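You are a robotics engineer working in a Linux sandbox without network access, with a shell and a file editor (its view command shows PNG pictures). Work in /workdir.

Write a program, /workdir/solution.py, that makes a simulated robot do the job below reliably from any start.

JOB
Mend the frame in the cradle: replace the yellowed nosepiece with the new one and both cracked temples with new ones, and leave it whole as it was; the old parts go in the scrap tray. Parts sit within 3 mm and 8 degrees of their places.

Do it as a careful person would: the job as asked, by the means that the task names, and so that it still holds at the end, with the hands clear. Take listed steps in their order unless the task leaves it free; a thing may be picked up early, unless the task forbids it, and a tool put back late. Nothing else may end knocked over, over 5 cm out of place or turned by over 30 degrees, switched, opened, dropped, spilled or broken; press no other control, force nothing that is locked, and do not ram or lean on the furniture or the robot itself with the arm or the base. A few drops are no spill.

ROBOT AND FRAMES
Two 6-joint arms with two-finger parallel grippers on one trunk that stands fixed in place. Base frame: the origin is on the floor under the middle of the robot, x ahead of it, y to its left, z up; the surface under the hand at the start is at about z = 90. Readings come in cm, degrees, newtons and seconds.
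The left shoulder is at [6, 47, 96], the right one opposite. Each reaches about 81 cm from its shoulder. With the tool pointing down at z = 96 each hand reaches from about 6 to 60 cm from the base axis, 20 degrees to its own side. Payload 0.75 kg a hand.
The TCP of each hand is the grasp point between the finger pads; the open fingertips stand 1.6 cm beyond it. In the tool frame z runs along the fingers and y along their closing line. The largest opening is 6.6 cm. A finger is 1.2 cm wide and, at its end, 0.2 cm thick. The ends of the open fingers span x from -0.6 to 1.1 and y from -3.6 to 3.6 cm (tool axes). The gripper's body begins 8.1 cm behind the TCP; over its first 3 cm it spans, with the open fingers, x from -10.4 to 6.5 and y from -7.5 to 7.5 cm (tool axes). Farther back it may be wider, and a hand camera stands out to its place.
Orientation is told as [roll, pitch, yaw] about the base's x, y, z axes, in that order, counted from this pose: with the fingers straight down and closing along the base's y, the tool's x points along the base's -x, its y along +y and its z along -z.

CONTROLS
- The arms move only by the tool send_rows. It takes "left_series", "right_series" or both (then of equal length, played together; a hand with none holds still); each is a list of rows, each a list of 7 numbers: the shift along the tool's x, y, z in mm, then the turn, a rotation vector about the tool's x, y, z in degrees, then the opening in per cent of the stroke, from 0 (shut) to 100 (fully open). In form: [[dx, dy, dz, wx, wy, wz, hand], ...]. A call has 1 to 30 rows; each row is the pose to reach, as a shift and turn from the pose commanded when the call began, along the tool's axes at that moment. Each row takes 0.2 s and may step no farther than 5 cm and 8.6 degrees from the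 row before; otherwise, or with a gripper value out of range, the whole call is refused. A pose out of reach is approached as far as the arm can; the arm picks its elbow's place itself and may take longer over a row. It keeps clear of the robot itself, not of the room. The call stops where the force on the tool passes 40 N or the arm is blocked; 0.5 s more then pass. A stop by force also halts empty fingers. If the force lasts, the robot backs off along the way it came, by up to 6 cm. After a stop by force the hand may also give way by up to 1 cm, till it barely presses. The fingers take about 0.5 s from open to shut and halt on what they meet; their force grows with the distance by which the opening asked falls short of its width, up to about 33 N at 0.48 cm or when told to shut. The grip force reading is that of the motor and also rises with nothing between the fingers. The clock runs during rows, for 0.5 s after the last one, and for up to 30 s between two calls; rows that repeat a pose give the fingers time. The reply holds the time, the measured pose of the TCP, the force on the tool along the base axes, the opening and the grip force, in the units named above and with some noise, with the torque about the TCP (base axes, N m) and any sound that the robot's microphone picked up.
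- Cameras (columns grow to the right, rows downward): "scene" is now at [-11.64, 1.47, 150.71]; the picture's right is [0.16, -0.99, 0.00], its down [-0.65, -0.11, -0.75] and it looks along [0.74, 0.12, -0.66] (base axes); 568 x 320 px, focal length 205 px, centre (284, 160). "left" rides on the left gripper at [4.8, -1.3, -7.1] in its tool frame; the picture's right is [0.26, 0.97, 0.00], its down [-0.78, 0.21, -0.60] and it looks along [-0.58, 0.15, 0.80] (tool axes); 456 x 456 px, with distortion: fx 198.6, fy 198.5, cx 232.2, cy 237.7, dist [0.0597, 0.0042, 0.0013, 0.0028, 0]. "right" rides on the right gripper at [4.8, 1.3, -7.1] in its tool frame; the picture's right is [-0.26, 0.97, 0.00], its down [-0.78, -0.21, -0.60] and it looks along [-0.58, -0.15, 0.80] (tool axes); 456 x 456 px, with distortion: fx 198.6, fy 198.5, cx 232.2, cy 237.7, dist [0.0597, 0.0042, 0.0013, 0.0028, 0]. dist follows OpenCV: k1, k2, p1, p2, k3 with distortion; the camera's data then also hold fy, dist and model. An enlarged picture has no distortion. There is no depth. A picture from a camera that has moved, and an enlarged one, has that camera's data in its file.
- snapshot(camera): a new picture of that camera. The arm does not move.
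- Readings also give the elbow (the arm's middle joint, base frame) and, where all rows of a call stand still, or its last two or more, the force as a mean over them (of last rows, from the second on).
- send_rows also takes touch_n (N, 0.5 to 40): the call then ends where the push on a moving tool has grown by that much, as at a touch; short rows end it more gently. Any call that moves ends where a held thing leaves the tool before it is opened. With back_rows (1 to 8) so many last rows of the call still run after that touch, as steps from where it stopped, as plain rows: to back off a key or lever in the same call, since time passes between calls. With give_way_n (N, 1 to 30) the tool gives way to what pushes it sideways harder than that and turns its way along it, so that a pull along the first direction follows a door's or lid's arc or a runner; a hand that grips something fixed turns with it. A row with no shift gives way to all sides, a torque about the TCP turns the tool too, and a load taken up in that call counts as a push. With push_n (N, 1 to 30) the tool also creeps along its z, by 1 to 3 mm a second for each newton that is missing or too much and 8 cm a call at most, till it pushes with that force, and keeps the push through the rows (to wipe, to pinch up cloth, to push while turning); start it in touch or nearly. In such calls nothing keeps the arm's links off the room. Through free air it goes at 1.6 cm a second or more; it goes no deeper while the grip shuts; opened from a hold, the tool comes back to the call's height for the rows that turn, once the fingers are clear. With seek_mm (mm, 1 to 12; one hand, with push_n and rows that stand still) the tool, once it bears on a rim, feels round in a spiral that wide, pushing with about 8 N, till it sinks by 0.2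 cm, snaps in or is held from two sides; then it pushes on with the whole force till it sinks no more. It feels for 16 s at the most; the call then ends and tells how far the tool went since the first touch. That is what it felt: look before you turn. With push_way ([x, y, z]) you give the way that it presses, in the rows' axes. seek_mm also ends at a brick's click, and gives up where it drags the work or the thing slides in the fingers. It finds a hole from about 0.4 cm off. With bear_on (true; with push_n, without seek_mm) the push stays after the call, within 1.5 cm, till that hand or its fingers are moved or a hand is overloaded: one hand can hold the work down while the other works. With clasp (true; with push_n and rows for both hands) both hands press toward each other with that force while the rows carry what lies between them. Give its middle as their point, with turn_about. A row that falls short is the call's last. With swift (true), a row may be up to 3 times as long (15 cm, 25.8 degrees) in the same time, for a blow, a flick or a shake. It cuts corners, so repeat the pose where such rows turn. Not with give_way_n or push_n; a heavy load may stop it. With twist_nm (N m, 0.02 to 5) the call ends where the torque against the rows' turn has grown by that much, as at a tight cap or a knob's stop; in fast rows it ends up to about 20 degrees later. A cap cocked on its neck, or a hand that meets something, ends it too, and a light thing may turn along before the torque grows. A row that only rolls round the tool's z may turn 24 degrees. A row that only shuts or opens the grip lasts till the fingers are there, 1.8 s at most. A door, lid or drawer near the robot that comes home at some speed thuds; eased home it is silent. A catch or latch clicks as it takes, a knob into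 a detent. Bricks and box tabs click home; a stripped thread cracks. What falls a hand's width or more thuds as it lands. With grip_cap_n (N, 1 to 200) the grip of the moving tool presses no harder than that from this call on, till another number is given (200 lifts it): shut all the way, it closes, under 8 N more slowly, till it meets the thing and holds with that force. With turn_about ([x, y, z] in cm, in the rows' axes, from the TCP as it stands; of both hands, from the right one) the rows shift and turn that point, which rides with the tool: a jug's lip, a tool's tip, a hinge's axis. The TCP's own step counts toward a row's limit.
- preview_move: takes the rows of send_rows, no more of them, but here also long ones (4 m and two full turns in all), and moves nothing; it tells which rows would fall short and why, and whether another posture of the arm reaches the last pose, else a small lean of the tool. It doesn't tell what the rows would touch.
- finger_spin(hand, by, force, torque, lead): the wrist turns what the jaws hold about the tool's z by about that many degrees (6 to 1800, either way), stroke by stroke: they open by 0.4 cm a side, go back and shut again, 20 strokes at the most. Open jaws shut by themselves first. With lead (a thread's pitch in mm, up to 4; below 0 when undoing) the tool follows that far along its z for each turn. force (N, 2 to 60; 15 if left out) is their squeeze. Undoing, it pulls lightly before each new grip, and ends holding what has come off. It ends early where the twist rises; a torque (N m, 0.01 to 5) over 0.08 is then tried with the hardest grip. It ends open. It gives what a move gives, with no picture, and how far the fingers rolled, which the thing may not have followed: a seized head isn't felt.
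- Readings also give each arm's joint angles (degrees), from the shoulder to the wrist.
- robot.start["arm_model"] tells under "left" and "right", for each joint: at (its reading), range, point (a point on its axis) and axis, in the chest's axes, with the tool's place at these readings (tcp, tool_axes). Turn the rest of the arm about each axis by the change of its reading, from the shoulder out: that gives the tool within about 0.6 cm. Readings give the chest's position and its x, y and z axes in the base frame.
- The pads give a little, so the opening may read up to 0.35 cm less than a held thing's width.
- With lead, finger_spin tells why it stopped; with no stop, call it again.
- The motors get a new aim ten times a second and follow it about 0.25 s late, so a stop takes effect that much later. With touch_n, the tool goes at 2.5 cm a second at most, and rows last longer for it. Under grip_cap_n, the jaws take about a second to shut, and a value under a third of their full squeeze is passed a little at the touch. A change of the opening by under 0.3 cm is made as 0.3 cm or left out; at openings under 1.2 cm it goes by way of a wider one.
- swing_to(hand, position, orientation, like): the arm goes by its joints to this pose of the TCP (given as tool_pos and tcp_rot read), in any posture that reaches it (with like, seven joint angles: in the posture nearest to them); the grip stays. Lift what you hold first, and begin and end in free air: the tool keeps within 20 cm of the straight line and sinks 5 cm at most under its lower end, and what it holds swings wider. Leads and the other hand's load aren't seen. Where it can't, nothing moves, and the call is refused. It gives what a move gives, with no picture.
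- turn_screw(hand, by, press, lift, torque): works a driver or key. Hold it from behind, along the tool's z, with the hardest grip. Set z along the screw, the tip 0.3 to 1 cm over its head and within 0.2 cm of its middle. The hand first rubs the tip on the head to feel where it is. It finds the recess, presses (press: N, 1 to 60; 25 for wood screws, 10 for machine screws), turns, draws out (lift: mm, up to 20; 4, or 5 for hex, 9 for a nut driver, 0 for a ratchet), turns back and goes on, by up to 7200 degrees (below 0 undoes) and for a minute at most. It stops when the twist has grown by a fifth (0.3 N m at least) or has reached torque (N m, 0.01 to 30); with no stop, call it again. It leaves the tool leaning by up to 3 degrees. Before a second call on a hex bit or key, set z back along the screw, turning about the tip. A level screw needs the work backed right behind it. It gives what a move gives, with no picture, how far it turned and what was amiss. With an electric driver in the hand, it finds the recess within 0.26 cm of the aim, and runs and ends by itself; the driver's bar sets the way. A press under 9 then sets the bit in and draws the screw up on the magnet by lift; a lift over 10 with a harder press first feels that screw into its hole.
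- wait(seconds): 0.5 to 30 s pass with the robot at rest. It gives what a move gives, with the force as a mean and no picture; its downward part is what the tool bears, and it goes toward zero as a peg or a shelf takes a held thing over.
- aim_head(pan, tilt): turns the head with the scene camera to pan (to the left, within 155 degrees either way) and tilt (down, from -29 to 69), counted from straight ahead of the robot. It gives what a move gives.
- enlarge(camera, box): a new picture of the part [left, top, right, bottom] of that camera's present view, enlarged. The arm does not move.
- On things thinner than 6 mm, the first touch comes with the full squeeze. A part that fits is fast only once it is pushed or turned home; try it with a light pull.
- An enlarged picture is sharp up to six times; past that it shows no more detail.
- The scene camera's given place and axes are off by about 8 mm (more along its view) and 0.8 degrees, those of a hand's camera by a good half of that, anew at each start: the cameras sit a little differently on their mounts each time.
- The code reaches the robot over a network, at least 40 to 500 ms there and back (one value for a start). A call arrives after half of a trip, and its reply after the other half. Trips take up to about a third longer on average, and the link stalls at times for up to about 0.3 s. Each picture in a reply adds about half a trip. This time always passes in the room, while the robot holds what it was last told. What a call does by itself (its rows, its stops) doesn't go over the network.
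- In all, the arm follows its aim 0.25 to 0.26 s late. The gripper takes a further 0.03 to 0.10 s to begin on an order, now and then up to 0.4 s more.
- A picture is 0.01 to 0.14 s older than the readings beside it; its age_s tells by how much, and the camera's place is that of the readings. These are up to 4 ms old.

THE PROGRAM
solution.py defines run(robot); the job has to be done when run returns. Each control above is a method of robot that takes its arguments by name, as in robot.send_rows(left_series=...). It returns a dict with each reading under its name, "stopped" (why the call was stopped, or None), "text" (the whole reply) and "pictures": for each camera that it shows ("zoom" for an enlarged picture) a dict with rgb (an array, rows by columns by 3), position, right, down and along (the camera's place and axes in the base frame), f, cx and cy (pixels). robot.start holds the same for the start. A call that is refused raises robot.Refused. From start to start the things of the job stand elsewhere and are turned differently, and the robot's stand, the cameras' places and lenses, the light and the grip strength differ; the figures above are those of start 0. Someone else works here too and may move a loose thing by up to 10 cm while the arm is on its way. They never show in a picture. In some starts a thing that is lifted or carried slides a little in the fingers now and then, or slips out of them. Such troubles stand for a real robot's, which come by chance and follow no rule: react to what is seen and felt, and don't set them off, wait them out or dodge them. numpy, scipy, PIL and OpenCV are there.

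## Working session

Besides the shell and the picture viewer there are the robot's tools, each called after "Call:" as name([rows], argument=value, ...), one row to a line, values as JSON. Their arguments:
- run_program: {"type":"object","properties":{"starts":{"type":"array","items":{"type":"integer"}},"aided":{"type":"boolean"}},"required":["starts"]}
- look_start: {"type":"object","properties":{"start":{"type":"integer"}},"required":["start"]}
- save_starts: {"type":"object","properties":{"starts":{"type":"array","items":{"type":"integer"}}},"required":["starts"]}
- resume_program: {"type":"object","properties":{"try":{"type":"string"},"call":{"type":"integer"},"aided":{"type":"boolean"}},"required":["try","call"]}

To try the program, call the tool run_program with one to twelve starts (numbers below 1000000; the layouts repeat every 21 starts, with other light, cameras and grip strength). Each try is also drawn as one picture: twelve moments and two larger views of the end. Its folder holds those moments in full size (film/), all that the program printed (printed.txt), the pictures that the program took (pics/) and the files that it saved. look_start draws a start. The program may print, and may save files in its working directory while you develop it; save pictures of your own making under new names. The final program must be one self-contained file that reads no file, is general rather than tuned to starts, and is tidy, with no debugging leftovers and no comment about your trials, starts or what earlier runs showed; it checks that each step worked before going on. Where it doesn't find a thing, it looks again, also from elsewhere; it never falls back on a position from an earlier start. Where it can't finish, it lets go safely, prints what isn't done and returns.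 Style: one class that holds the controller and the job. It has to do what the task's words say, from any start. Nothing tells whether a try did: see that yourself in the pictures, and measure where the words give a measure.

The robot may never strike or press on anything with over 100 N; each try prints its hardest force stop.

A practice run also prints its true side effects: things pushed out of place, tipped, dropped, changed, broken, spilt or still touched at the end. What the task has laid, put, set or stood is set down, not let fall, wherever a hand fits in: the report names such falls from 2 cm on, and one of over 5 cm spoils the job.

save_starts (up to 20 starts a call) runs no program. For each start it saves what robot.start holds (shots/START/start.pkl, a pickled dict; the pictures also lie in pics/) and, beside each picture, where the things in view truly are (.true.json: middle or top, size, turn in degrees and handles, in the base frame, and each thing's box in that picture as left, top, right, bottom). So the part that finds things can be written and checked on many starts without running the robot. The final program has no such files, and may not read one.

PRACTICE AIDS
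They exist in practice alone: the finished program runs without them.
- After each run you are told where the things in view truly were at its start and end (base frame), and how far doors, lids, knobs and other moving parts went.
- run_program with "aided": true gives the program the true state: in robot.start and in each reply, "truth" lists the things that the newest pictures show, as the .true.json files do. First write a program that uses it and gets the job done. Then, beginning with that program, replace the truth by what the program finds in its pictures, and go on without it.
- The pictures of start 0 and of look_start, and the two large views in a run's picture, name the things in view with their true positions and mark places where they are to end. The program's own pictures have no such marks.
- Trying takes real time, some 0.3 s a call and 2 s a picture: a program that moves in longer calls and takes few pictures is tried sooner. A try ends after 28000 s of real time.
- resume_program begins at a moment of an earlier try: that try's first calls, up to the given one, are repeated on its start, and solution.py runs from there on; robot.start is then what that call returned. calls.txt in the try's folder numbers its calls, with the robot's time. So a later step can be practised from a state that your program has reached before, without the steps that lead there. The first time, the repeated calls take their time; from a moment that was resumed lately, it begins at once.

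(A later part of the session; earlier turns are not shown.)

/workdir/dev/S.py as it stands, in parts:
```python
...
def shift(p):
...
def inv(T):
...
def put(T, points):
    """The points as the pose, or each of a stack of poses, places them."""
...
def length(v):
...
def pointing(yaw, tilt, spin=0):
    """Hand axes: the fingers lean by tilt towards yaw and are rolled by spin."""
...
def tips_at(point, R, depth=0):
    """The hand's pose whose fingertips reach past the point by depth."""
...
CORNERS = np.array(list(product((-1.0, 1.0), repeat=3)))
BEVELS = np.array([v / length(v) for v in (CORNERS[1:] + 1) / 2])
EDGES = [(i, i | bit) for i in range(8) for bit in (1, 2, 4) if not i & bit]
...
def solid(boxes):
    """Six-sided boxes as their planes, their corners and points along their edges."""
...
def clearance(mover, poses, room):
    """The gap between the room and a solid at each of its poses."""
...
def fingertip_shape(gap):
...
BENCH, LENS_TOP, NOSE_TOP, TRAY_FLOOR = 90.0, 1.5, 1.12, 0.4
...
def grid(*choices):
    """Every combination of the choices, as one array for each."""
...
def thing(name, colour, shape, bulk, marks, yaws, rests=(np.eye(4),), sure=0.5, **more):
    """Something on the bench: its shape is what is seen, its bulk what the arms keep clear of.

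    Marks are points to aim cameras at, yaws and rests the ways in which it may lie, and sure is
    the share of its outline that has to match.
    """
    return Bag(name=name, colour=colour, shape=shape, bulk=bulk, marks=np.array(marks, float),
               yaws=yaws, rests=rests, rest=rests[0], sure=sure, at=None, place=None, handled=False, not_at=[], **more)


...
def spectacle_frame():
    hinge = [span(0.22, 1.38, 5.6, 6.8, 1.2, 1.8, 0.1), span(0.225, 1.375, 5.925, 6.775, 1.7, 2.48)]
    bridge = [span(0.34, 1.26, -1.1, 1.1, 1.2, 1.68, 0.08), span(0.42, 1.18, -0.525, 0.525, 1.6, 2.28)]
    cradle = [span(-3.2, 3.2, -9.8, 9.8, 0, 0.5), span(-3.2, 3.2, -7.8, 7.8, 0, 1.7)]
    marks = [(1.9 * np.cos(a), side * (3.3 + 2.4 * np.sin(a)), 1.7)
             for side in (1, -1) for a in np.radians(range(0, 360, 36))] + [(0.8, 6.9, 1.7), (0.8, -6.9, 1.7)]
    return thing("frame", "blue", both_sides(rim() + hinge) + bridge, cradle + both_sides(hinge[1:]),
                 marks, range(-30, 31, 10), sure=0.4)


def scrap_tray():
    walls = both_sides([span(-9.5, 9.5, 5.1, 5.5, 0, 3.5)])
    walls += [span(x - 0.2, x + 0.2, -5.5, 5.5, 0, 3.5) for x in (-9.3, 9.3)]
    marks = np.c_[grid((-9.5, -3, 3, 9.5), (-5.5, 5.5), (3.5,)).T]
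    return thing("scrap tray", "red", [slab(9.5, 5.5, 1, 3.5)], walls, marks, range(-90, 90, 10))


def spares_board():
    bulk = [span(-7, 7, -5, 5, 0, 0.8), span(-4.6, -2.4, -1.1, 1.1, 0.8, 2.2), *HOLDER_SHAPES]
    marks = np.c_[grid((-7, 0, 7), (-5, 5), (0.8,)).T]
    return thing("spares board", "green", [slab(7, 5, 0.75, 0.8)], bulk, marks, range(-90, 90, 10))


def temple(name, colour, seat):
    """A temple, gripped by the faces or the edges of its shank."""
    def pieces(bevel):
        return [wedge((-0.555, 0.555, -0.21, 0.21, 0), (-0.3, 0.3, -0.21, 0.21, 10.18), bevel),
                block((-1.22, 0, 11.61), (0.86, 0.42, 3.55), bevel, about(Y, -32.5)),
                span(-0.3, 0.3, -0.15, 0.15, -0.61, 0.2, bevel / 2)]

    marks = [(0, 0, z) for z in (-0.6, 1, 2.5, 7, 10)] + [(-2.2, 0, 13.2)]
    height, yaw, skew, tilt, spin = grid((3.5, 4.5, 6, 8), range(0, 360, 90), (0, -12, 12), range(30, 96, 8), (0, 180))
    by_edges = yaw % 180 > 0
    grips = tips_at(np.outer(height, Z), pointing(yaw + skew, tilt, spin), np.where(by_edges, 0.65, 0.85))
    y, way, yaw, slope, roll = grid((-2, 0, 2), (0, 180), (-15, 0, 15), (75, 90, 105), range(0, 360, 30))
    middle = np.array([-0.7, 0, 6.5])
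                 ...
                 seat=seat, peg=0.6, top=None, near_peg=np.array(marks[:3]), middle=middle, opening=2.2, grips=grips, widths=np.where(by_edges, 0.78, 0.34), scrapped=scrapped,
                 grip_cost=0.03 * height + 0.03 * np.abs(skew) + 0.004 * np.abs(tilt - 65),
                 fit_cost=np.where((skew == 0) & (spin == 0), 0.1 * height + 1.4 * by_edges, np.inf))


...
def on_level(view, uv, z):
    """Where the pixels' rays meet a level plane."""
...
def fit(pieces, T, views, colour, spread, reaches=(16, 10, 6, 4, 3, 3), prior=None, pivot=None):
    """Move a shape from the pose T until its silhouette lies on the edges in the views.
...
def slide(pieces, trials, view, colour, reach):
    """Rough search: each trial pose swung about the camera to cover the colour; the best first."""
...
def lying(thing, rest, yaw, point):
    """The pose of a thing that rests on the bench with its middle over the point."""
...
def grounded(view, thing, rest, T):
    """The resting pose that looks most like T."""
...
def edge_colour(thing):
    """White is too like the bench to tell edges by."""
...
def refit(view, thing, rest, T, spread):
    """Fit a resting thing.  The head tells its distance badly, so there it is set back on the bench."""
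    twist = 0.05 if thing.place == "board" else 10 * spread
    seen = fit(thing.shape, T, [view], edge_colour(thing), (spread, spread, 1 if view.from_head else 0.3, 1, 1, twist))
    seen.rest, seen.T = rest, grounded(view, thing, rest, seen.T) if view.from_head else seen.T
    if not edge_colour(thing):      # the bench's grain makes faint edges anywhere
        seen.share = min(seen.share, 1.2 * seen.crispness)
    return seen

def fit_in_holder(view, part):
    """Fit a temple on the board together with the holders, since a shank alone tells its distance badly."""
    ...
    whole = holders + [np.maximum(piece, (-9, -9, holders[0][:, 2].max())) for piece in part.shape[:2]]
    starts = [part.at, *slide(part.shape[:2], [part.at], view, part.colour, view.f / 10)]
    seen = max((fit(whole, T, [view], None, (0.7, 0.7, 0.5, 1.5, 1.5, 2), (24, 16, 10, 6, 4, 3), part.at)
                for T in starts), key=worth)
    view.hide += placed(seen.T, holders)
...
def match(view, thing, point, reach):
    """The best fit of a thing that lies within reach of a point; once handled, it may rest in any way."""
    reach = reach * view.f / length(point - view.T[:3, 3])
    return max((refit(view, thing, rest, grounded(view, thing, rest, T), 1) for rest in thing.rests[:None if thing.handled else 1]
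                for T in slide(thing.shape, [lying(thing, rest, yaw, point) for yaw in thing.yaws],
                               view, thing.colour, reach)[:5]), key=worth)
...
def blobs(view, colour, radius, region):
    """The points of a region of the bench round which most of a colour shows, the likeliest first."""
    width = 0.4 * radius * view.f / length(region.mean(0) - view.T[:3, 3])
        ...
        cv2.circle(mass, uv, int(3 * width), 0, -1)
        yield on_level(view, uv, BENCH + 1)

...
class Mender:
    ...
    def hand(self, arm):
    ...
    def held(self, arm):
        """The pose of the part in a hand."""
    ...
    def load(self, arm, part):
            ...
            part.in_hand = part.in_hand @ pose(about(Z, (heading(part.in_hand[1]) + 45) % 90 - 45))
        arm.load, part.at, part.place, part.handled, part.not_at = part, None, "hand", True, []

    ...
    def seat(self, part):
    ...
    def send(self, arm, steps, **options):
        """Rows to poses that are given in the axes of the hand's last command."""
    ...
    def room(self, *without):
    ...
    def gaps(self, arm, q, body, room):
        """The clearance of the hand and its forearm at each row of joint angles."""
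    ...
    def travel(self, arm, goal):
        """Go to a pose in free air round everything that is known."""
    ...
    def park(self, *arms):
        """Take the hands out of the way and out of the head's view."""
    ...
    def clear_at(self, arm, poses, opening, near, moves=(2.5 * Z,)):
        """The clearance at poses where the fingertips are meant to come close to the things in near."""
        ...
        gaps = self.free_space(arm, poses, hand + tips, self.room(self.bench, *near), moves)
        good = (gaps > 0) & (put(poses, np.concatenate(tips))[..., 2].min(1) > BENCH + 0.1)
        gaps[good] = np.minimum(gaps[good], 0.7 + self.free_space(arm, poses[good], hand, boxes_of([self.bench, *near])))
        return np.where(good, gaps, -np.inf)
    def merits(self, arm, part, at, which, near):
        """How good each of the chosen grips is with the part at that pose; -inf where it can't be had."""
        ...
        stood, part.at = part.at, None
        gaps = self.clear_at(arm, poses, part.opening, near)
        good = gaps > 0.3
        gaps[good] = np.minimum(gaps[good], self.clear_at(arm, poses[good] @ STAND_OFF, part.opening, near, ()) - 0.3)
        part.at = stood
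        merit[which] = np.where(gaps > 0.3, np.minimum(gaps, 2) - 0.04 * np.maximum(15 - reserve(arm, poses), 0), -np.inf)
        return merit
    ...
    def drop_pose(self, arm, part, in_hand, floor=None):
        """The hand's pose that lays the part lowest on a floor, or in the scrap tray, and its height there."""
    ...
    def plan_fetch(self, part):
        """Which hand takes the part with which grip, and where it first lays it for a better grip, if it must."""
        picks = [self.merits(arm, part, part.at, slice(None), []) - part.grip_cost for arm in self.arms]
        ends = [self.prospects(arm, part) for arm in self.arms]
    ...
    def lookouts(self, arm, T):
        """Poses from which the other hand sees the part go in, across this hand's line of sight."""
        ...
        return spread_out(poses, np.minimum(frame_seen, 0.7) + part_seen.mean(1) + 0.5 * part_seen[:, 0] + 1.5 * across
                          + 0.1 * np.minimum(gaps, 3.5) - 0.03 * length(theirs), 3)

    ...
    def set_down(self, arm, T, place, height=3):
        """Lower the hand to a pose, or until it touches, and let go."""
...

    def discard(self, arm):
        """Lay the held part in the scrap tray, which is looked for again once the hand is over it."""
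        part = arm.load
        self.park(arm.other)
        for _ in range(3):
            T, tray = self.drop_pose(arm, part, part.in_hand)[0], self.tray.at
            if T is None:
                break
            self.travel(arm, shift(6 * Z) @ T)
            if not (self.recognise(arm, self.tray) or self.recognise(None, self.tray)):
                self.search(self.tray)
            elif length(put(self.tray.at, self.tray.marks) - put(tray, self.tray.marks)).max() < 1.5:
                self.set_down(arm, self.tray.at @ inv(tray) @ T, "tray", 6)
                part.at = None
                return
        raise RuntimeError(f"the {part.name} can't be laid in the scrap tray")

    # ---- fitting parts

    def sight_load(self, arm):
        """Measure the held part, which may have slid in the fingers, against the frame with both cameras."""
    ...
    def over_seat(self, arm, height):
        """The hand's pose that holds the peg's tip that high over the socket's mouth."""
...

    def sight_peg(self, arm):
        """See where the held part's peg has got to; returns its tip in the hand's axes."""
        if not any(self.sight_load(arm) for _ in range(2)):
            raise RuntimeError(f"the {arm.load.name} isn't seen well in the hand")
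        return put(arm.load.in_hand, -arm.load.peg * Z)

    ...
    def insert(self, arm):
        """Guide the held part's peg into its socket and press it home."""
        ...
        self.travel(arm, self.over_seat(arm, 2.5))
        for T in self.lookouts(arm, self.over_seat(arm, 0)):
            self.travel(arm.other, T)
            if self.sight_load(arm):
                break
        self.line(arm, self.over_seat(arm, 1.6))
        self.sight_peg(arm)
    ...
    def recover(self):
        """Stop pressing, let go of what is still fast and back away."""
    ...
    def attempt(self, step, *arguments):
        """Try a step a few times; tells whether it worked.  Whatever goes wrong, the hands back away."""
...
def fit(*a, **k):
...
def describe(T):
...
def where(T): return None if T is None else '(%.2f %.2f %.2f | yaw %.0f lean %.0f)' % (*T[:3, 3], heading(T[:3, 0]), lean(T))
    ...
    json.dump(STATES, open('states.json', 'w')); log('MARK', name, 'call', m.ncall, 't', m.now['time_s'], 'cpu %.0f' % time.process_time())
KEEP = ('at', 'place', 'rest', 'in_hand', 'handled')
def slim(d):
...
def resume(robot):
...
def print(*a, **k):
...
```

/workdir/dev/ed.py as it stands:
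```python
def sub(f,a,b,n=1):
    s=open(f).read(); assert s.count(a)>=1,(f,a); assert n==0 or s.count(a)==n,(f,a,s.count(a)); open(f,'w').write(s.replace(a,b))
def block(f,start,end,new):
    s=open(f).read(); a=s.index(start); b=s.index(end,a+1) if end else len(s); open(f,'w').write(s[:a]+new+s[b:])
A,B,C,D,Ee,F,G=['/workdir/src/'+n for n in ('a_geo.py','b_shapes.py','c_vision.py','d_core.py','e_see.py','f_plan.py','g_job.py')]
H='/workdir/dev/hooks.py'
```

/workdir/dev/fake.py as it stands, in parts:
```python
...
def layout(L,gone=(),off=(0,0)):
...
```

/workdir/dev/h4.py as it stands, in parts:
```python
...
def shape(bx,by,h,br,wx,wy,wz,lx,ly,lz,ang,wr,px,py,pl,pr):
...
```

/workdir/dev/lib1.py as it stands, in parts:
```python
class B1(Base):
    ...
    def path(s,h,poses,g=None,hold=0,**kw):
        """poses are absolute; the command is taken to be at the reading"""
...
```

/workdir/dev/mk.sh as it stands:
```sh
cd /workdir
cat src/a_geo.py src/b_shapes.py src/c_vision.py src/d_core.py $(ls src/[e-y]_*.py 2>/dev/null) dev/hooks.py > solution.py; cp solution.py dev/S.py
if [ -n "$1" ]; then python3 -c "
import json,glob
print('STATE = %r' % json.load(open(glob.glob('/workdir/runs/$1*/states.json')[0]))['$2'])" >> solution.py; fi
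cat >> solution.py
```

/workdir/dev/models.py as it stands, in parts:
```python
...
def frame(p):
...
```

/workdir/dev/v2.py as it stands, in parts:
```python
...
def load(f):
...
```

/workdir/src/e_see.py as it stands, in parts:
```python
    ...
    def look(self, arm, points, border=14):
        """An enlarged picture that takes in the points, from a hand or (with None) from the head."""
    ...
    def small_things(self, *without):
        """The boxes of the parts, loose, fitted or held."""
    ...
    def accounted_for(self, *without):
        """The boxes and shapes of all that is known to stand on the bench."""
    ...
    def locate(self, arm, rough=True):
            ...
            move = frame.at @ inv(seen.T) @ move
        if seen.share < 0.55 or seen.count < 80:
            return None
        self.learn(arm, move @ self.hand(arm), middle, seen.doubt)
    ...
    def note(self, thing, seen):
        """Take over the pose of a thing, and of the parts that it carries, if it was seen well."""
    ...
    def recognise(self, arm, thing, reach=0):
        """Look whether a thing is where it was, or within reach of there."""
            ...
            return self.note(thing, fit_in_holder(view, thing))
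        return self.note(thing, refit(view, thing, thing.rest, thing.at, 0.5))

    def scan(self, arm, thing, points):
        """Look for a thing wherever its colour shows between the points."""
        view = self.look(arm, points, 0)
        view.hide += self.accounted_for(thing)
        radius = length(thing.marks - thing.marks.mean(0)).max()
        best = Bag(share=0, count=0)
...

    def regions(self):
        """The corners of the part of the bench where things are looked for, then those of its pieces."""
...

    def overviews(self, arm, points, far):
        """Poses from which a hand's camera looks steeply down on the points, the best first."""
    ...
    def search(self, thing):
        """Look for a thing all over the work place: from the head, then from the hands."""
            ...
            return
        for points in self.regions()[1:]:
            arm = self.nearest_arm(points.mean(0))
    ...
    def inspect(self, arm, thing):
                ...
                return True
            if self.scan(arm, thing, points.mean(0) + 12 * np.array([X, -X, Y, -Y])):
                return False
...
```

```bash
cd /workdir; cp -r src dev/src_048; python3 - <<'E'
import sys; sys.path.insert(0,'dev')
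from ed import *
# coarse start for every re-measurement
sub(C,'''def fit_in_holder(view, part):''','''def nearby(view, thing, pieces):
    """The pose of a thing as known, and swung to where the pieces best cover its colour."""
    return [thing.at, *slide(pieces, [thing.at], view, thing.colour, view.f / 10)]


def fit_in_holder(view, part):''')
sub(C,'''    starts = [part.at, *slide(part.shape[:2], [part.at], view, part.colour, view.f / 10)]
''','')
sub(C,'''                for T in starts), key=worth)''','''                for T in nearby(view, part, part.shape[:2])), key=worth)''')
sub(Ee,'''        return self.note(thing, refit(view, thing, thing.rest, thing.at, 0.5))''',
'''        fits = [refit(view, thing, thing.rest, T, 0.5) for T in nearby(view, thing, thing.shape)]
        return self.note(thing, max(fits, key=worth))''')
# flat views
sub(Ee,'''        if seen.share < 0.55 or seen.count < 80:
''','''        steep = (eye[2, 3] - middle[2]) / length(eye[:3, 3] - middle)   # seen from low down, rims blend with shadows
        if seen.share < 0.38 + 0.2 * steep or seen.count < 80:
''')
# lookouts
sub(G,'''    def sight_peg(self, arm):
        """See where the held part's peg has got to; returns its tip in the hand's axes."""
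        if not any(self.sight_load(arm) for _ in range(2)):
            raise RuntimeError(f"the {arm.load.name} isn't seen well in the hand")
''','''    def watch_load(self, arm):
        """Take the other hand to a place from which it can measure the held part."""
        for T in self.lookouts(arm, self.over_seat(arm, 0)):
            self.travel(arm.other, T)
            if self.sight_load(arm):
                return
        raise RuntimeError(f"the {arm.load.name} isn't seen well in the hand")

    def sight_peg(self, arm):
        """See where the held part's peg has got to; returns its tip in the hand's axes."""
        if not self.sight_load(arm):
            self.watch_load(arm)
''')
sub(G,'''        for T in self.lookouts(arm, self.over_seat(arm, 0)):
            self.travel(arm.other, T)
            if self.sight_load(arm):
                break
        self.line''','''        self.watch_load(arm)
        self.line''')
sub(F,'''+ 0.1 * np.minimum(gaps, 3.5) - 0.03 * length(theirs), 3)''','''+ 0.1 * np.minimum(gaps, 3.5) - 0.03 * length(theirs), 4)''')
# tray
block(G,'''    def discard(self, arm):''','''    # ---- fitting parts''','''    def discard(self, arm):
        """Lay the held part in the scrap tray, which is looked for again once the hand is over it."""
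        part, just_found = arm.load, False
        self.park(arm.other)
        for _ in range(3):
            T, tray = self.drop_pose(arm, part, part.in_hand)[0], self.tray.at
            if T is None:
                break
            self.travel(arm, shift(6 * Z) @ T)
            if not (self.recognise(arm, self.tray) or self.recognise(None, self.tray) or just_found):
                self.search(self.tray)
                just_found = True
            elif length(put(self.tray.at, self.tray.marks) - put(tray, self.tray.marks)).max() < 1.5:
                self.set_down(arm, self.tray.at @ inv(tray) @ T, "tray", 6)
                part.at = None
                return
        raise RuntimeError(f"the {part.name} can't be laid in the scrap tray")

''')
# floors
sub(B,'''sure=sure, at=None, place=None, handled=False, not_at=[], **more)''','''sure=sure, at=None, level=0, place=None,
               handled=False, not_at=[], **more)''')
sub(B,'''    the share of its outline that has to match.
''','''    the share of its outline that has to match.  Level is the height of what it lies on.
''')
sub(B,'''marks, range(-30, 31, 10), sure=0.4)''','''marks, range(-30, 31, 10), sure=0.4, floor=SQUARE * (3.2, 7.8, 0) + LENS_TOP * Z)''')
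sub(B,'''walls, marks, range(-90, 90, 10))''','''walls, marks, range(-90, 90, 10),
                 floor=SQUARE * (9, 5, 0) + TRAY_FLOOR * Z)''')
sub(B,'''bulk, marks, range(-90, 90, 10))''','''bulk, marks, range(-90, 90, 10),
                 floor=SQUARE * (7, 5, 0) + 0.8 * Z)''')
sub(A,'''BEVELS = np''','''SQUARE = CORNERS[::2]
BEVELS = np''')
sub(C,'''    twist = 0.05 if thing.place == "board" else 10 * spread
    seen = fit(thing.shape, T, [view], edge_colour(thing), (spread, spread, 1 if view.from_head else 0.3, 1, 1, twist))
''','''    depth, tilt = 1 if view.from_head else 0.3, 10 if thing.level else 1
    twist = 0.05 if thing.place == "board" else 10 * spread
    seen = fit(thing.shape, T, [view], edge_colour(thing), (spread, spread, depth, tilt, tilt, twist))
''')
sub(C,'''    return max((refit(view, thing, rest, grounded(view, thing, rest, T), 1) for rest in thing.rests[:None if thing.handled else 1]
''','''    rests = shift(thing.level * Z) @ thing.rests[:None if thing.handled else 1]
    return max((refit(view, thing, rest, grounded(view, thing, rest, T), 1) for rest in rests
''')
sub(C,'''yield on_level(view, uv, BENCH + 1)''','''yield on_level(view, uv, region[0, 2] + 1)''')
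sub(C,'''"""The points of a region of the bench round''','''"""The points of a level region round''')
sub(Ee,'''        """Look for a thing wherever its colour shows between the points."""
        view = self.look(arm, points, 0)
        view.hide += self.accounted_for(thing)
''','''        """Look for a thing wherever its colour shows between the corners of a level region."""
        thing.level = round(points[0, 2] - BENCH, 1)
        view = self.look(arm, points, 14 * bool(thing.level))
        view.hide += self.small_things(thing) if thing.level else self.accounted_for(thing)
''')
block(Ee,'''    def regions(self):''','''    def overviews(''','''    def regions(self, thing):
        """Corners of where a thing is looked for: the work place, what a part may have dropped on, the bench's pieces."""
        middle, half = ((42, 0, BENCH), (18, 45, 0)) if self.frame.at is None else (put(self.frame.at, -2 * X), (16, 31, 0))
        pieces = [SQUARE * (0.55, 0.27, 0) + (x, y, 0) for y, x in product((0, -0.38, 0.38, -0.75, 0.75), (0.45, -0.45))]
        under = [self.frame, self.board, self.tray][:2 if thing.scrap else 3] if thing.handled else []
        return [middle + SQUARE * half, *(put(other.at, other.floor) for other in under if other.at is not None),
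                *(middle + corners * half for corners in pieces)]

    def glance(self, thing, thorough=False):
        """Look for a thing from the head."""
        return any(self.scan(None, thing, points) for points in self.regions(thing)[:None if thorough else 1])

''')
sub(Ee,'''for points in self.regions()[1:]:''','''for points in self.regions(thing)[1:]:''')
sub(Ee,'''self.scan(arm, thing, points.mean(0) + 12 * np.array([X, -X, Y, -Y])):''','''self.scan(arm, thing, np.r_[points.mean(0)[:2], BENCH] + SQUARE * (10, 10, 0)):''')
sub(D,'''        arm.load, part.at, part.place, part.handled, part.not_at = part, None, "hand", True, []''',
'''        arm.load, part.at, part.level, part.place, part.handled, part.not_at = part, None, 0, "hand", True, []''')
sub(F,'''        good = (gaps > 0) & (put(poses, np.concatenate(tips))[..., 2].min(1) > BENCH + 0.1)
''','''        good = gaps > 0
''')
sub(F,'''        gaps = self.clear_at(arm, poses, part.opening, near)
        good = gaps > 0.3
''','''        gaps = self.clear_at(arm, poses, part.opening, near)
        lowest = put(poses, np.concatenate(fingertip_shape(part.opening)))[..., 2].min(1)
        gaps[lowest < put(at, np.concatenate(part.shape))[:, 2].min() + 0.1] = -np.inf
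        good = gaps > 0.3
''')
sub(F,'''        picks = [self.merits(arm, part, part.at, slice(None), []) - part.grip_cost for arm in self.arms]''',
'''        under = [self.frame, self.board] if part.level else []
        picks = [self.merits(arm, part, part.at, slice(None), under) - part.grip_cost for arm in self.arms]''')
sub(H,"KEEP = ('at',","KEEP = ('level', 'at',")
E
grep -n "inspect" -A12 src/e_see.py | sed -n 1,16p; python3 -c "
import json; print({k:v[0] for k,v in json.load(open('runs/048_start160/states.json')).items()})"
```

```text
225:    def inspect(self, arm, thing):
226-        """Measure a thing from close by with the hand that is to take from it."""
227-        self.park(arm.other)
228-        points = put(thing.at, thing.marks)
229-        for T in self.overviews(arm, points, 13 + length(points - points.mean(0)).max()):
230-            self.travel(arm, T)
231-            if self.recognise(arm, thing, 1.5):
232-                return True
233-            if self.scan(arm, thing, np.r_[points.mean(0)[:2], BENCH] + SQUARE * (10, 10, 0)):
234-                return False
235-        thing.not_at.append(points.mean(0))
236-        self.search(thing)
237-        return False
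{'survey24': 24, 'pull59': 59, 'discard69': 69, 'pull104': 104, 'discard115': 115, 'pick291': 291, 'insert372': 372, 'press393': 393, 'pick411': 411, 'insert443': 443, 'pick457': 457, 'insert494': 494, 'end': 499}
```

```bash
cd /workdir; python3 - <<'E'
import sys; sys.path.insert(0,'dev')
from ed import *
sub(Ee,'''            if self.scan(arm, thing, np.r_[''','''            if not thing.level and self.scan(arm, thing, np.r_[''')
E
bash dev/mk.sh 048_start160 discard115 <<'E'
def test(robot):
    m = resume(robot); m.ncall = 155
    p = m.old[2]; p.place, p.at, p.handled = 'bench', None, True
    for a in m.arms: a.opening, a.lead = 2.2, np.zeros(6)
    m.attempt(m.take_off, p)
    m.attempt(m.frame_astray)
E
```

```text
(no output)
```

Call:
resume_program(try="048_start160", call=155)

```text
start 160: the program ran to its end; ended at 330 s after 30 calls; force stops 0; side effects: none; picture: runs/049_start160/film.png
truly, at the start (base frame, cm): glasses front middle [40.0, -1.0, 91.8], turned -90.0 degrees; new nosepiece middle [28.6, -4.8, 90.6], turned 22.0 degrees; new temple middle [44.5, -14.2, 97.9], turned -70.0 degrees; new temple middle [46.2, -18.7, 97.9], turned -70.0 degrees; yellowed nosepiece middle [40.2, -1.0, 92.6], turned -90.0 degrees; cracked temple middle [39.9, 5.4, 98.9], turned -90.0 degrees; cracked temple middle [39.9, -7.3, 98.9], turned -90.0 degrees; scrap tray top [39.5, 17.5, 90.4], turned -90.0 degrees; scrap tray middle [39.5, 17.5, 91.7], turned -90.0 degrees; optical screwdriver middle [54.7, 17.4, 90.5], turned -84.0 degrees; spares board middle [42.0, -17.7, 91.7], turned -70.0 degrees; right bench top drawer middle [41.6, -2.0, 77.3], slid to -0.0 (shut 0.0, open 29.0); black glasses case lid middle [57.0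, 36.0, 94.6], turned to -0.0 degrees (shut 0.0, open 105.0); blue round glasses left temple middle [55.4, -14.5, 92.9], turned to 0.0 degrees (shut 85.0, open 0.0); nose pad pliers middle [64.7, 8.1, 90.5], turned 80.0 degrees; glasses case middle [57.0, 36.0, 91.4], turned -90.0 degrees
truly, at the end (base frame, cm): glasses front middle [40.0, -1.0, 91.8], turned -91.0 degrees; new nosepiece middle [28.6, -4.8, 90.6], turned 22.0 degrees; new temple middle [44.5, -14.2, 97.9], turned -70.0 degrees; new temple middle [46.2, -18.7, 97.9], turned -70.0 degrees; yellowed nosepiece middle [35.0, 17.3, 91.4], turned 175.0 degrees; cracked temple middle [39.4, 18.0, 90.6], turned 113.0 degrees; cracked temple middle [39.6, 20.5, 90.9], turned -140.0 degrees; scrap tray top [39.5, 17.7, 90.4], turned -90.0 degrees; scrap tray middle [39.5, 17.7, 91.7], turned -90.0 degrees; spares board middle [42.0, -17.7, 91.7], turned -70.0 degrees; black glasses case lid middle [57.0, 36.0, 94.6], turned to -0.0 degrees (shut 0.0, open 105.0); glasses case middle [57.0, 36.0, 91.4], turned -90.0 degrees; glasses middle [54.0, 57.4, 92.1], turned -84.0 degrees; optical screwdriver middle [54.7, 17.4, 90.5], turned -84.0 degrees
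truly, parts that move: right bench top drawer slides from 0 (shut) to 290 (open) mm: -0 at the start, -0 to -0 on the way, -0 at the end; black glasses case lid turns from 0 (shut) to 105 (open) degrees: -0 at the start, -0 to -0 on the way, -0 at the end; blue round glasses left temple turns from 85 (shut) to 0 (open) degrees: 0 at the start, 0 to 0 on the way, 0 at the end; right bench third drawer slides from 0 (shut) to 290 (open) mm: 0 at the start, 0 to 0 on the way, 0 at the end; nose pad pliers arm turns from 0 (shut) to 25 (open) degrees: -0 at the start, -0 to -0 on the way, -0 at the end; blue round glasses right temple turns from 85 (shut) to 0 (open) degrees: 0 at the start, 0 to 0 on the way, 0 at the end; frame warmer mode dial turns from 0 (shut) to 100 (open) degrees: 0 at the start, 0 to 0 on the way, 0 at the end
```

```bash
cd /workdir; cat runs/049*/log.txt | cut -c1-170 | head -60
```

```text
  note 156 yellowed nosepiece False 0.00 0 None
  note 158 yellowed nosepiece True 0.85 41 (39.83 -2.53 92.38 | yaw 171 lean 90)
FETCH yellowed nosepiece left 481 (40.5 -2.3 93.0 | -75 47 34) spot None score 3.5
  travel 160 left (37.4 -2.2 97.1 | 0 20 180)
  note 161 yellowed nosepiece True 0.89 148 (39.80 -2.55 92.44 | yaw 172 lean 92)
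FETCH yellowed nosepiece left 481 (40.4 -2.2 93.0 | -73 49 34) spot None score 3.5
  travel 162 left (39.6 0.3 95.3 | -73 49 34)
  note 163 yellowed nosepiece True 0.80 217 (39.87 -2.46 92.57 | yaw 174 lean 92)
  trim 169 [0.23 0.07] -> [ 0.08 -0.15 -0.  ]
  gripped 170 1.63 [ 0.08 -0.19  0.19]
MARK pick171 call 171 t 302.7 cpu 2
  travel 172 left (36.6 19.3 97.9 | -144 12 137)
  note 174 scrap tray True 0.81 169 (40.90 18.11 89.70 | yaw 0 lean 3)
   >> 176 stopped in row 10 (left hand): the force on the tool changed by as much as was asked; the commanded pose now lies on the row's line, as far along as the tool go
   >> 177 stopped in row 2 (left hand): the force on the tool changed by as much as was asked; the commanded pose now lies on the row's line, as far along as the tool got
  let go 178 yellowed nosepiece tray (37.29 18.73 91.47 | yaw -0 lean 38) low 90.89
MARK discard181 call 181 t 323.6 cpu 3
  travel 182 left (26.0 38.0 116.4 | -45 10 0)
  note 183 yellowed nosepiece False 0.00 0 None
  shows 184 yellowed nosepiece True area 2.73
  astray 185 False 0.86 0.09
MARK end call 185 t 329.1 cpu 3
```

```bash
cd /workdir; cat dev/fake.py | head -40; cat dev/r3.py; python3 - <<'E'
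import sys; sys.path.insert(0,'dev')
from ed import *
block(B,'''    height, yaw, skew, tilt, spin = grid((3.5''','''    y, way, yaw, slope, roll''','''    upright = grid((3.5, 4.5, 6, 8), range(0, 360, 90), (0, -12, 12), range(30, 96, 8), (0, 180), (0,))
    fallen = grid((3.5, 4.5, 6, 8), (90, 270), (0,), range(66, 115, 8), (0, 180), (1,))
    height, yaw, skew, tilt, spin, shallow = np.c_[upright, fallen]
    by_edges = yaw % 180 > 0
    depth = np.where(shallow, 0.07 - 0.0095 * np.abs(tilt - 90), np.where(by_edges, 0.65, 0.85))
    grips = tips_at(np.outer(height, Z), pointing(yaw + skew, tilt, spin), depth)
''')
sub(B,'''grip_cost=0.03 * height + 0.03 * np.abs(skew) + 0.004 * np.abs(tilt - 65),''','''grip_cost=0.03 * height + 0.03 * np.abs(skew) + np.where(shallow, 2 - 5 * depth, 0.004 * np.abs(tilt - 65)),''')
E
bash dev/mk.sh </dev/null
```

```text
from lay import *
from q1 import pic
TRUE={0:((40,-1),(35.6,-16.8,-103),(49.3,-25.4,81)),1:((40,-1),(34.7,-22,-79),(50.3,-10.8,49)),2:((40,19),(41.2,-.4,-82),(46.6,27.6,0)),3:((40,-1),(43.5,-20.3,-94),(29,-25.9,-151)),
4:((40,19),(40.5,2.5,-81),(29.2,7.8,122)),5:((40,-1),(39.9,-21.9,-94),(30,-17,85)),6:((45,19),(41,2.5,-84),(35.3,17.3,-32)),7:((40,19),(35,.6,-90),(41.5,-6.3,78)),
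8:((40,9),(39.3,-10.7,-79),(47.4,13.5,-134)),9:((40,-1),(35.5,-21.6,-80),(47.8,-2.7,50)),10:((40,-1),(40.9,-19.9,-78),(28.2,-1.5,-15)),11:((40,-1),(36.5,-19.2,-97),(48.1,-14.2,-94)),
12:((45,-6),(42.6,-25.7,-78),(35,-13.7,-80)),13:((40,-1),(42,-17.7,-70),(28.6,-4.8,22)),14:((40,19),(40.9,1.8,-76),(29.4,-.3,-87)),15:((40,-1),(35.9,-17.9,-83),(50.2,-11.6,72)),
16:((40,-1),(37.3,-19.7,-69),(46.8,-8.9,-175)),17:((40,14),(37.8,-8.2,-89),(46,4.2,-70)),18:((40,19),(37.7,3.5,-97),(35.1,-7.8,-107)),19:((40,9),(36.4,-12,-98),(49.5,4.2,10))}
class Fake:
    Refused=ValueError
    def __init__(s,start):
        d=glob.glob(f'/workdir/runs/02[78]_start{start}')[0]; fs=sorted(f[:-4] for f in glob.glob(d+'/pics/*.png'))
        s.scene=pic([f for f in fs if 'scene' in f][-1]); z=[pic(f) for f in fs if 'zoom' in f]; s.n=0
        s.start={**pickle.load(open(d+'/now.pkl','rb')),'pictures':{'scene':s.scene}}
        f=s.scene['f']*6; s.f=f; s.c=(np.array([s.scene['cx'],s.scene['cy']])+.5)*6-.5
        M=np.zeros((1920,3408,3),'u1')
        for p in [s.scene]+z:
            k=f/p['f']; A=np.array([[k,0,s.c[0]-k*p['cx']],[0,k,s.c[1]-k*p['cy']]])
            W=cv2.warpAffine(p['rgb'],A,(3408,1920),flags=cv2.INTER_CUBIC); m=np.zeros(p['rgb'].shape[:2],'u1'); m[3:-3,3:-3]=1; m=cv2.warpAffine(m,A,(3408,1920),flags=cv2.INTER_NEAREST)
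            M[m>0]=W[m>0]
        s.M=M
    def enlarge(s,camera,box):
        s.n+=1; l,t,r,b=[6*v for v in box]; k=568/(r-l); h=int(round((b-t)*k)); im=cv2.resize(s.M[t:b,l:r],(568,h),interpolation=cv2.INTER_AREA)
        return {'text':'','pictures':{'zoom':{**s.scene,'rgb':im,'f':s.f*k,'cx':(s.c[0]-l+.5)*k-.5,'cy':(s.c[1]-t+.5)*k-.5}}}
def layout(L,gone=(),off=(0,0)):
    m=mender(0); (x,y),b,n=TRUE[L]; ok=lambda T: Bag(share=1,count=99,T=T); O=shift((*off,0))
    m.note(m.frame,ok(O@shift((x,y,90)))); m.note(m.tray,ok(O@shift((x-.5,y+18.5,90)))); m.note(m.board,ok(O@pose(about(Z,b[2]+90),(*b[:2],90))))
    p=m.new[0]; p.at=O@lying(p,p.rest,n[2]+90,np.array([*n[:2],90])); x+=off[0]; y+=off[1]
    m.clutter.bulk=[span(x+24,100,-90,90,0,30),span(x+13.2,x+33,y-27,y-1,0,5),span(x+13.8,x+16,y+13,y+24,0,5),span(x+12,x+27,y+28,y+46,0,5)]
    for k in gone: m.old[k].at=None; m.old[k].place='tray'
    return m
from fake import *
for L in map(int,sys.argv[1:]):
    m=layout(L,(0,1,2)); n,r,l=m.new; out='%d'%L
    def d(p):
        s=''
        for k in range(2):
            q=m.plan_fetch(p)
            if q.score<-99: return s+' %s NONE'%p.seat
            T=p.grips[q.grip]; k=describe(T).split('|')
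            s+=' | %s %s h%s %s %.1f r%.0f'%(p.seat[0],q.arm.name[0],k[0].split()[-1],k[1][:-1],q.score,reserve(q.arm,p.at@T))
            if q.spot is None: return s+'/%.0f/%.0f'%(reserve(q.arm,m.seat(p)@T),reserve(q.arm,shift(2.5*Z)@m.seat(p)@T))
            p.at=q.spot; s+=' aside'
        return s
    out+=d(n); n.at=m.seat(n); n.place='seat'
    e=(m.ease(r,l),m.ease(l,r))
    for p in ((l,r) if e[1]>e[0]+.5 else (r,l)): out+=d(p); p.at=m.seat(p); p.place='seat'
    print(out,flush=True)
```

```bash
cd /workdir/dev; cat > r4.py <<'E'
from fake import *
import time
rng=np.random.default_rng(1)
for L in map(int,sys.argv[1:]):
  for trial in range(4):
    m=layout(L,(0,1,2)); n,r,l=m.new; n.at=m.seat(n); n.place='seat'
    p=[r,l][trial%2]; 
    if p is l: r.at=m.seat(r); r.place='seat'
    p.place='bench'; p.at=None
    while True:
        T=lying(p,p.rests[rng.integers(2)],rng.uniform(0,360),put(m.frame.at,(rng.uniform(-9,9),rng.uniform(-22,10),0)))
        if clearance(solid(p.bulk),T[None],solid(m.room(m.bench,p)))[0]>0.2: break
    p.at=T; out='%d %s %s:'%(L,p.seat,put(T,p.middle).round()); t=time.time()
    for k in range(3):
        q=m.plan_fetch(p)
        if q.score<-99: out+=' NONE'; break
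        U=p.grips[q.grip]; out+=' | %s %s %.1f'%(q.arm.name[0],describe(U),q.score)
        if q.spot is None: break
        p.at=q.spot; out+=' aside'
    print(out,'%.0fs'%(time.time()-t),flush=True)
E
timeout 500 python3 r4.py 0 2 8 12 17
```

```text
0 right [32.  2. 90.]: NONE 0s
0 left [ 47. -10.  90.]: NONE 0s
0 right [31. -0. 90.]: NONE 0s
0 left [ 45. -13.  90.]: NONE 0s
2 right [32.  8. 90.]: NONE 0s
2 left [34.  5. 90.]: | l (-0.0 -0.1 8.0 | -90 90 180) -4.9 aside | l (0.0 0.1 3.6 | -90 66 0) -1.1 1s
2 right [33. 12. 90.]: NONE 0s
2 left [33. 10. 90.]: | l (0.0 0.1 6.1 | -90 66 0) -1.3 0s
8 right [45. 11. 90.]: NONE 0s
8 left [35. 13. 90.]: | l (0.0 0.1 6.1 | -90 66 0) -2.6 0s
8 right [32. 15. 90.]: NONE 0s
8 left [48.  9. 90.]: NONE 0s
12 right [39. -9. 90.]: NONE 0s
12 left [ 52. -21.  90.]: | r (0.0 0.0 6.0 | -90 82 180) -6.7 aside | l (0.0 0.1 6.1 | -90 66 0) -1.6 1s
12 right [ 53. -29.  90.]: NONE 0s
12 left [39. -5. 90.]: | r (0.0 0.1 3.5 | -90 74 180) -7.0 aside | l (0.0 0.1 6.1 | -90 66 0) -1.6 1s
17 right [47. 17. 90.]: NONE 0s
17 left [49. -6. 90.]: NONE 0s
17 right [33. 18. 90.]: NONE 0s
17 left [34. 10. 90.]: | l (0.0 0.1 4.6 | -90 66 0) -1.8 0s
```

```bash
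cd /workdir; python3 - <<'E'
import sys; sys.path.insert(0,'dev')
from ed import *
sub(B,'range(66, 115, 8)','range(50, 131, 8)')
sub(B,'0.07 - 0.0095 * np.abs(tilt - 90)','(0.07 - 0.5 * np.abs(np.cos(np.radians(tilt)))) / np.sin(np.radians(tilt))')
sub(B,'2 - 5 * depth','2 - 3 * depth')
E
bash dev/mk.sh </dev/null; cd dev; timeout 500 python3 r4.py 0 2 8 12 17
```

```text
0 right [32.  2. 90.]: NONE 0s
0 left [ 47. -10.  90.]: NONE 0s
0 right [31. -0. 90.]: NONE 0s
0 left [ 45. -13.  90.]: | r (0.0 0.1 3.4 | -90 114 180) -7.7 aside | l (0.0 0.3 3.7 | -90 50 0) -2.2 1s
2 right [32.  8. 90.]: NONE 0s
2 left [34.  5. 90.]: | l (-0.0 -0.1 8.0 | -90 90 180) -4.6 aside | l (0.0 0.2 3.6 | -90 58 -0) -0.6 1s
2 right [33. 12. 90.]: NONE 0s
2 left [33. 10. 90.]: | l (0.0 0.1 6.1 | -90 66 0) -0.9 0s
8 right [45. 11. 90.]: NONE 0s
8 left [35. 13. 90.]: | l (0.0 0.1 6.1 | -90 66 0) -2.2 0s
8 right [32. 15. 90.]: NONE 0s
8 left [48.  9. 90.]: NONE 0s
12 right [39. -9. 90.]: NONE 0s
12 left [ 52. -21.  90.]: | r (0.0 0.1 3.4 | -90 114 0) -5.8 aside | l (0.0 0.2 3.6 | -90 58 -0) -0.9 1s
12 right [ 53. -29.  90.]: NONE 0s
12 left [39. -5. 90.]: | r (0.0 0.1 3.5 | -90 74 180) -6.0 aside | l (0.0 0.2 3.6 | -90 58 -0) -0.9 1s
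17 right [47. 17. 90.]: NONE 0s
17 left [49. -6. 90.]: NONE 0s
17 right [33. 18. 90.]: NONE 0s
17 left [34. 10. 90.]: | l (0.0 0.2 3.6 | -90 58 -0) -1.3 0s
```

```bash
cd /workdir; python3 - <<'E'
import sys; sys.path.insert(0,'dev')
from ed import *
open(H,'a').write('''
def fumble(m, arm, offset):
    """Test aid: carry the part by an offset, open and shut the fingers behind the program's back."""
    m.park(arm.other); m.travel(arm, shift(offset) @ m.hand(arm))
    m.robot.send_rows(**{arm.name + '_series': [[0] * 6 + [60]] * 4}); m.robot.send_rows(**{arm.name + '_series': [[0] * 6 + [60]] * 2})
    m.ncall += 2
    try: m.send(arm, [np.eye(4)] * 3)
    except RuntimeError as e: print(e)
    m.recover()
''')
E
bash dev/mk.sh 048_start160 pull59 <<'E'
def test(robot):
    m = resume(robot)
    fumble(m, m.left, (-8, 0, 0))
    m.attempt(m.take_off, m.old[0])
E
```

```text
(no output)
```

Call:
resume_program(try="048_start160", call=59)

```text
start 160: the program ran to its end; ended at 167 s after 39 calls; force stops 0; side effects: none; picture: runs/050_start160/film.png
truly, at the start (base frame, cm): glasses front middle [40.0, -1.0, 91.8], turned -90.0 degrees; new nosepiece middle [28.6, -4.8, 90.6], turned 22.0 degrees; new temple middle [44.5, -14.2, 97.9], turned -70.0 degrees; new temple middle [46.2, -18.7, 97.9], turned -70.0 degrees; yellowed nosepiece middle [40.2, -1.0, 92.6], turned -90.0 degrees; cracked temple middle [39.9, 5.4, 98.9], turned -90.0 degrees; cracked temple middle [39.9, -7.3, 98.9], turned -90.0 degrees; scrap tray top [39.5, 17.5, 90.4], turned -90.0 degrees; scrap tray middle [39.5, 17.5, 91.7], turned -90.0 degrees; optical screwdriver middle [54.7, 17.4, 90.5], turned -84.0 degrees; spares board middle [42.0, -17.7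, 91.7], turned -70.0 degrees; right bench top drawer middle [41.6, -2.0, 77.3], slid to -0.0 (shut 0.0, open 29.0); black glasses case lid middle [57.0, 36.0, 94.6], turned to -0.0 degrees (shut 0.0, open 105.0); blue round glasses left temple middle [55.4, -14.5, 92.9], turned to 0.0 degrees (shut 85.0, open 0.0); nose pad pliers middle [64.7, 8.1, 90.5], turned 80.0 degrees; glasses case middle [57.0, 36.0, 91.4], turned -90.0 degrees
truly, at the end (base frame, cm): glasses front middle [40.0, -1.0, 91.8], turned -90.0 degrees; new nosepiece middle [28.6, -4.8, 90.6], turned 22.0 degrees; new temple middle [44.5, -14.2, 97.9], turned -70.0 degrees; new temple middle [46.2, -18.7, 97.9], turned -70.0 degrees; yellowed nosepiece middle [40.2, -1.0, 92.6], turned -90.0 degrees; cracked temple middle [39.1, 17.2, 90.6], turned -14.0 degrees; cracked temple middle [39.8, -7.3, 98.9], turned -90.0 degrees; scrap tray top [39.5, 17.5, 90.4], turned -90.0 degrees; scrap tray middle [39.5, 17.5, 91.7], turned -90.0 degrees; black glasses case lid middle [57.0, 36.0, 94.6], turned to -0.0 degrees (shut 0.0, open 105.0); glasses case middle [57.0, 36.0, 91.4], turned -90.0 degrees; spares board middle [42.0, -17.7, 91.7], turned -70.0 degrees; glasses middle [54.0, 57.4, 92.1], turned -84.0 degrees; optical screwdriver middle [54.7, 17.4, 90.5], turned -84.0 degrees
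truly, parts that move: right bench top drawer slides from 0 (shut) to 290 (open) mm: -0 at the start, -0 to -0 on the way, -0 at the end; black glasses case lid turns from 0 (shut) to 105 (open) degrees: -0 at the start, -0 to -0 on the way, -0 at the end; blue round glasses left temple turns from 85 (shut) to 0 (open) degrees: 0 at the start, 0 to 0 on the way, 0 at the end; right bench third drawer slides from 0 (shut) to 290 (open) mm: 0 at the start, 0 to 0 on the way, 0 at the end; nose pad pliers arm turns from 0 (shut) to 25 (open) degrees: -0 at the start, -0 to -0 on the way, -0 at the end; blue round glasses right temple turns from 85 (shut) to 0 (open) degrees: 0 at the start, 0 to 0 on the way, 0 at the end
the cracked left temple slipped out of the left hand
```

```bash
cd /workdir; cat runs/050*/log.txt | cut -c1-170 | head -50
```

```text
  travel 60 right (26.0 -38.0 116.4 | 45 10 -0)
  travel 62 left (34.0 5.5 101.6 | -91 62 0)
!! the cracked left temple slipped out of the left hand
    bear 66 left 0 [-0.09  0.05 -0.12] [-0.5, -0.3, -0.7]
    bear 69 right 0 [ 0.06  0.01 -0.03] [0.3, -2.7, -0.1]
  travel 72 left (26.0 38.0 116.4 | -45 10 0)
  note 75 cracked left temple True 0.56 69 (30.18 3.12 90.21 | yaw -162 lean 90)
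FETCH cracked left temple left 876 (31.3 -0.2 90.2 | -72 8 -0) spot None score 1.1
  travel 76 left (29.9 -1.6 101.7 | 0 10 180)
  note 77 cracked left temple True 0.90 158 (30.39 3.90 90.07 | yaw 18 lean 90)
FETCH cracked left temple left 898 (31.4 0.6 90.1 | -73 8 -0) spot None score 1.6
  travel 78 left (31.3 1.0 93.5 | -73 8 -0)
  note 79 cracked left temple True 0.85 149 (30.34 3.85 89.73 | yaw 18 lean 90)
  trim 85 [0.11] -> [-0.09  0.11  0.27]
  gripped 86 0.85 [-0.02  0.13  0.26]
MARK pick87 call 87 t 148.8 cpu 2
  travel 88 left (37.8 18.7 97.3 | 14 8 -0)
  note 89 scrap tray True 0.91 166 (40.51 18.28 89.59 | yaw -0 lean 4)
  let go 92 cracked left temple tray (34.00 17.18 90.89 | yaw 105 lean 94) low 89.77
MARK discard95 call 95 t 162.6 cpu 2
  travel 96 left (26.0 38.0 116.4 | -45 10 0)
  note 97 cracked left temple False 0.00 0 None
  shows 98 cracked left temple True area 4.97
MARK end call 98 t 166.1 cpu 2
```

```bash
cd /workdir; python3 -c "
import json; print({k:v[0] for k,v in json.load(open('runs/048_start165/states.json')).items()})"; grep FETCH runs/048_start165/log.txt | tail -4; bash dev/mk.sh 048_start165 pick309 <<'E'
def test(robot):
    m = resume(robot)
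    arm = next(a for a in m.arms if a.load); part = arm.load
    fumble(m, arm, put(m.frame.at, (-9, -2, 3)) - m.held(arm)[:3, 3])
    m.attempt(m.put_on, part)
E
```

```text
{'survey24': 24, 'pull59': 59, 'discard69': 69, 'pull106': 106, 'discard116': 116, 'pull158': 158, 'discard169': 169, 'pick185': 185, 'insert220': 220, 'press241': 241, 'pick256': 256, 'insert293': 293, 'pick309': 309, 'insert348': 348, 'end': 352}
FETCH new left temple left 602 (41.9 5.1 97.3 | -97 62 0) spot None score 1.8
FETCH new left temple left 602 (41.9 4.7 97.4 | -97 62 1) spot None score 1.8
FETCH new right temple left 220 (42.0 0.9 95.5 | -7 46 -0) spot None score 2.9
FETCH new right temple left 220 (41.8 0.5 95.3 | -7 46 0) spot None score 2.9
```

Call:
resume_program(try="048_start165", call=309)

```text
start 165: the program ran to its end; ended at 526 s after 59 calls; force stops 0; side effects: mend right is still touched; picture: runs/051_start165/film.png
truly, at the start (base frame, cm): glasses front middle [40.0, 19.0, 91.8], turned -90.0 degrees; new nosepiece middle [34.5, -7.3, 90.6], turned -108.0 degrees; new temple middle [41.6, 5.4, 97.9], turned -97.0 degrees; new temple middle [41.0, 0.6, 97.9], turned -97.0 degrees; yellowed nosepiece middle [40.2, 19.0, 92.6], turned -90.0 degrees; cracked temple middle [39.9, 25.4, 98.9], turned -90.0 degrees; cracked temple middle [39.9, 12.7, 98.9], turned -90.0 degrees; scrap tray top [39.5, 37.5, 90.4], turned -90.0 degrees; scrap tray middle [39.5, 37.5, 91.7], turned -90.0 degrees; optical screwdriver middle [54.7, 37.4, 90.5], turned -84.0 degrees; spares board middle [37.7, 3.5, 91.7], turned -97.0 degrees; blue round glasses left temple middle [55.4, 5.5, 92.9], turned to 0.0 degrees (shut 85.0, open 0.0); right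 bench top drawer middle [41.6, 18.0, 77.3], slid to -0.0 (shut 0.0, open 29.0); black glasses case lid middle [57.0, 56.0, 94.6], turned to -0.0 degrees (shut 0.0, open 105.0); nose pad pliers middle [64.7, 28.1, 90.5], turned 80.0 degrees
truly, at the end (base frame, cm): glasses front middle [40.0, 19.0, 91.8], turned -90.0 degrees; new nosepiece middle [40.1, 19.0, 92.6], turned -90.0 degrees; new temple middle [39.9, 25.3, 98.9], turned -90.0 degrees; new temple middle [20.1, 18.5, 82.2], turned -179.0 degrees; yellowed nosepiece middle [39.5, 39.8, 91.2], turned 79.0 degrees; cracked temple middle [39.4, 37.2, 90.6], turned -79.0 degrees; cracked temple middle [39.8, 39.9, 90.8], turned -93.0 degrees; scrap tray top [39.5, 37.6, 90.4], turned -90.0 degrees; scrap tray middle [39.5, 37.6, 91.7], turned -90.0 degrees; optical screwdriver middle [54.7, 37.4, 90.5], turned -84.0 degrees
truly, parts that move: blue round glasses left temple turns from 85 (shut) to 0 (open) degrees: 0 at the start, 0 to 0 on the way, 0 at the end; right bench top drawer slides from 0 (shut) to 290 (open) mm: -0 at the start, -0 to -0 on the way, 0 at the end; black glasses case lid turns from 0 (shut) to 105 (open) degrees: -0 at the start, -0 to -0 on the way, -0 at the end; right bench third drawer slides from 0 (shut) to 290 (open) mm: 0 at the start, 0 to 0 on the way, 0 at the end; blue round glasses right temple turns from 85 (shut) to 0 (open) degrees: 0 at the start, 0 to 0 on the way, 0 at the end; nose pad pliers arm turns from 0 (shut) to 25 (open) degrees: -0 at the start, -0 to -0 on the way, -0 at the end
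the new right temple slipped out of the left hand
there is no way to take the new right temple
there is no way to take the new right temple
there is no way to take the new right temple
there is no way to take the new right temple
```

```bash
cd /workdir; grep -v "locate\|bear" runs/051*/log.txt | cut -c1-170 | head -60
```

```text
  travel 310 left (31.0 17.0 97.0 | -6 45 1)
!! the new right temple slipped out of the left hand
  travel 319 left (26.0 38.0 116.4 | -45 10 0)
  note 320 new right temple False 0.00 0 None
  note 323 new right temple False 0.48 49 (40.75 13.16 91.71 | yaw -3 lean 90)
  note 324 new right temple False 0.00 0 None
  note 325 new right temple False 0.00 0 None
  note 326 new right temple False 0.00 0 None
  note 327 new right temple False 0.00 0 None
  note 328 new right temple False 0.00 0 None
  note 329 new right temple False 0.00 0 None
  note 330 new right temple False 0.00 0 None
  note 331 new right temple False 0.00 0 None
  note 332 new right temple False 0.00 0 None
  note 333 new right temple False 0.00 0 None
  note 334 new right temple False 0.00 0 None
  note 335 new right temple False 0.00 0 None
  travel 336 left (37.7 17.3 106.1 | 60 10 180)
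  note 339 new right temple False 0.38 57 (41.25 13.43 91.91 | yaw 0 lean 92)
  travel 340 left (30.6 0.5 103.5 | 30 30 180)
  note 341 new right temple False 0.00 0 None
  travel 342 left (38.1 35.3 104.8 | 90 10 180)
  note 343 new right temple False 0.00 0 None
  travel 344 left (35.9 15.3 109.7 | 30 30 180)
  note 345 new right temple False 0.00 0 None
  travel 346 left (23.0 20.9 120.5 | 0 20 180)
  note 348 new right temple True 0.57 82 (12.66 20.63 90.18 | yaw 85 lean 90)
!! there is no way to take the new right temple
   >> 352 right hand out of reach, approached as far as the arm can: row 4 (row 4: joint 5 at its end (1 is at the shoulder); short by 1.3 cm and 0.0 degrees)
  travel 353 left (26.0 38.0 116.4 | -45 10 0)
  travel 354 right (26.0 -38.0 116.4 | 45 10 -0)
!! there is no way to take the new right temple
!! there is no way to take the new right temple
   >> 362 right hand out of reach, approached as far as the arm can: row 4 (row 4: joint 5 at its end (1 is at the shoulder); short by 1.1 cm and 0.0 degrees)
  travel 363 left (26.0 38.0 116.4 | -45 10 0)
  travel 364 right (26.0 -38.0 116.4 | 45 10 -0)
!! there is no way to take the new right temple
MARK end call 368 t 525.6 cpu 5
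```

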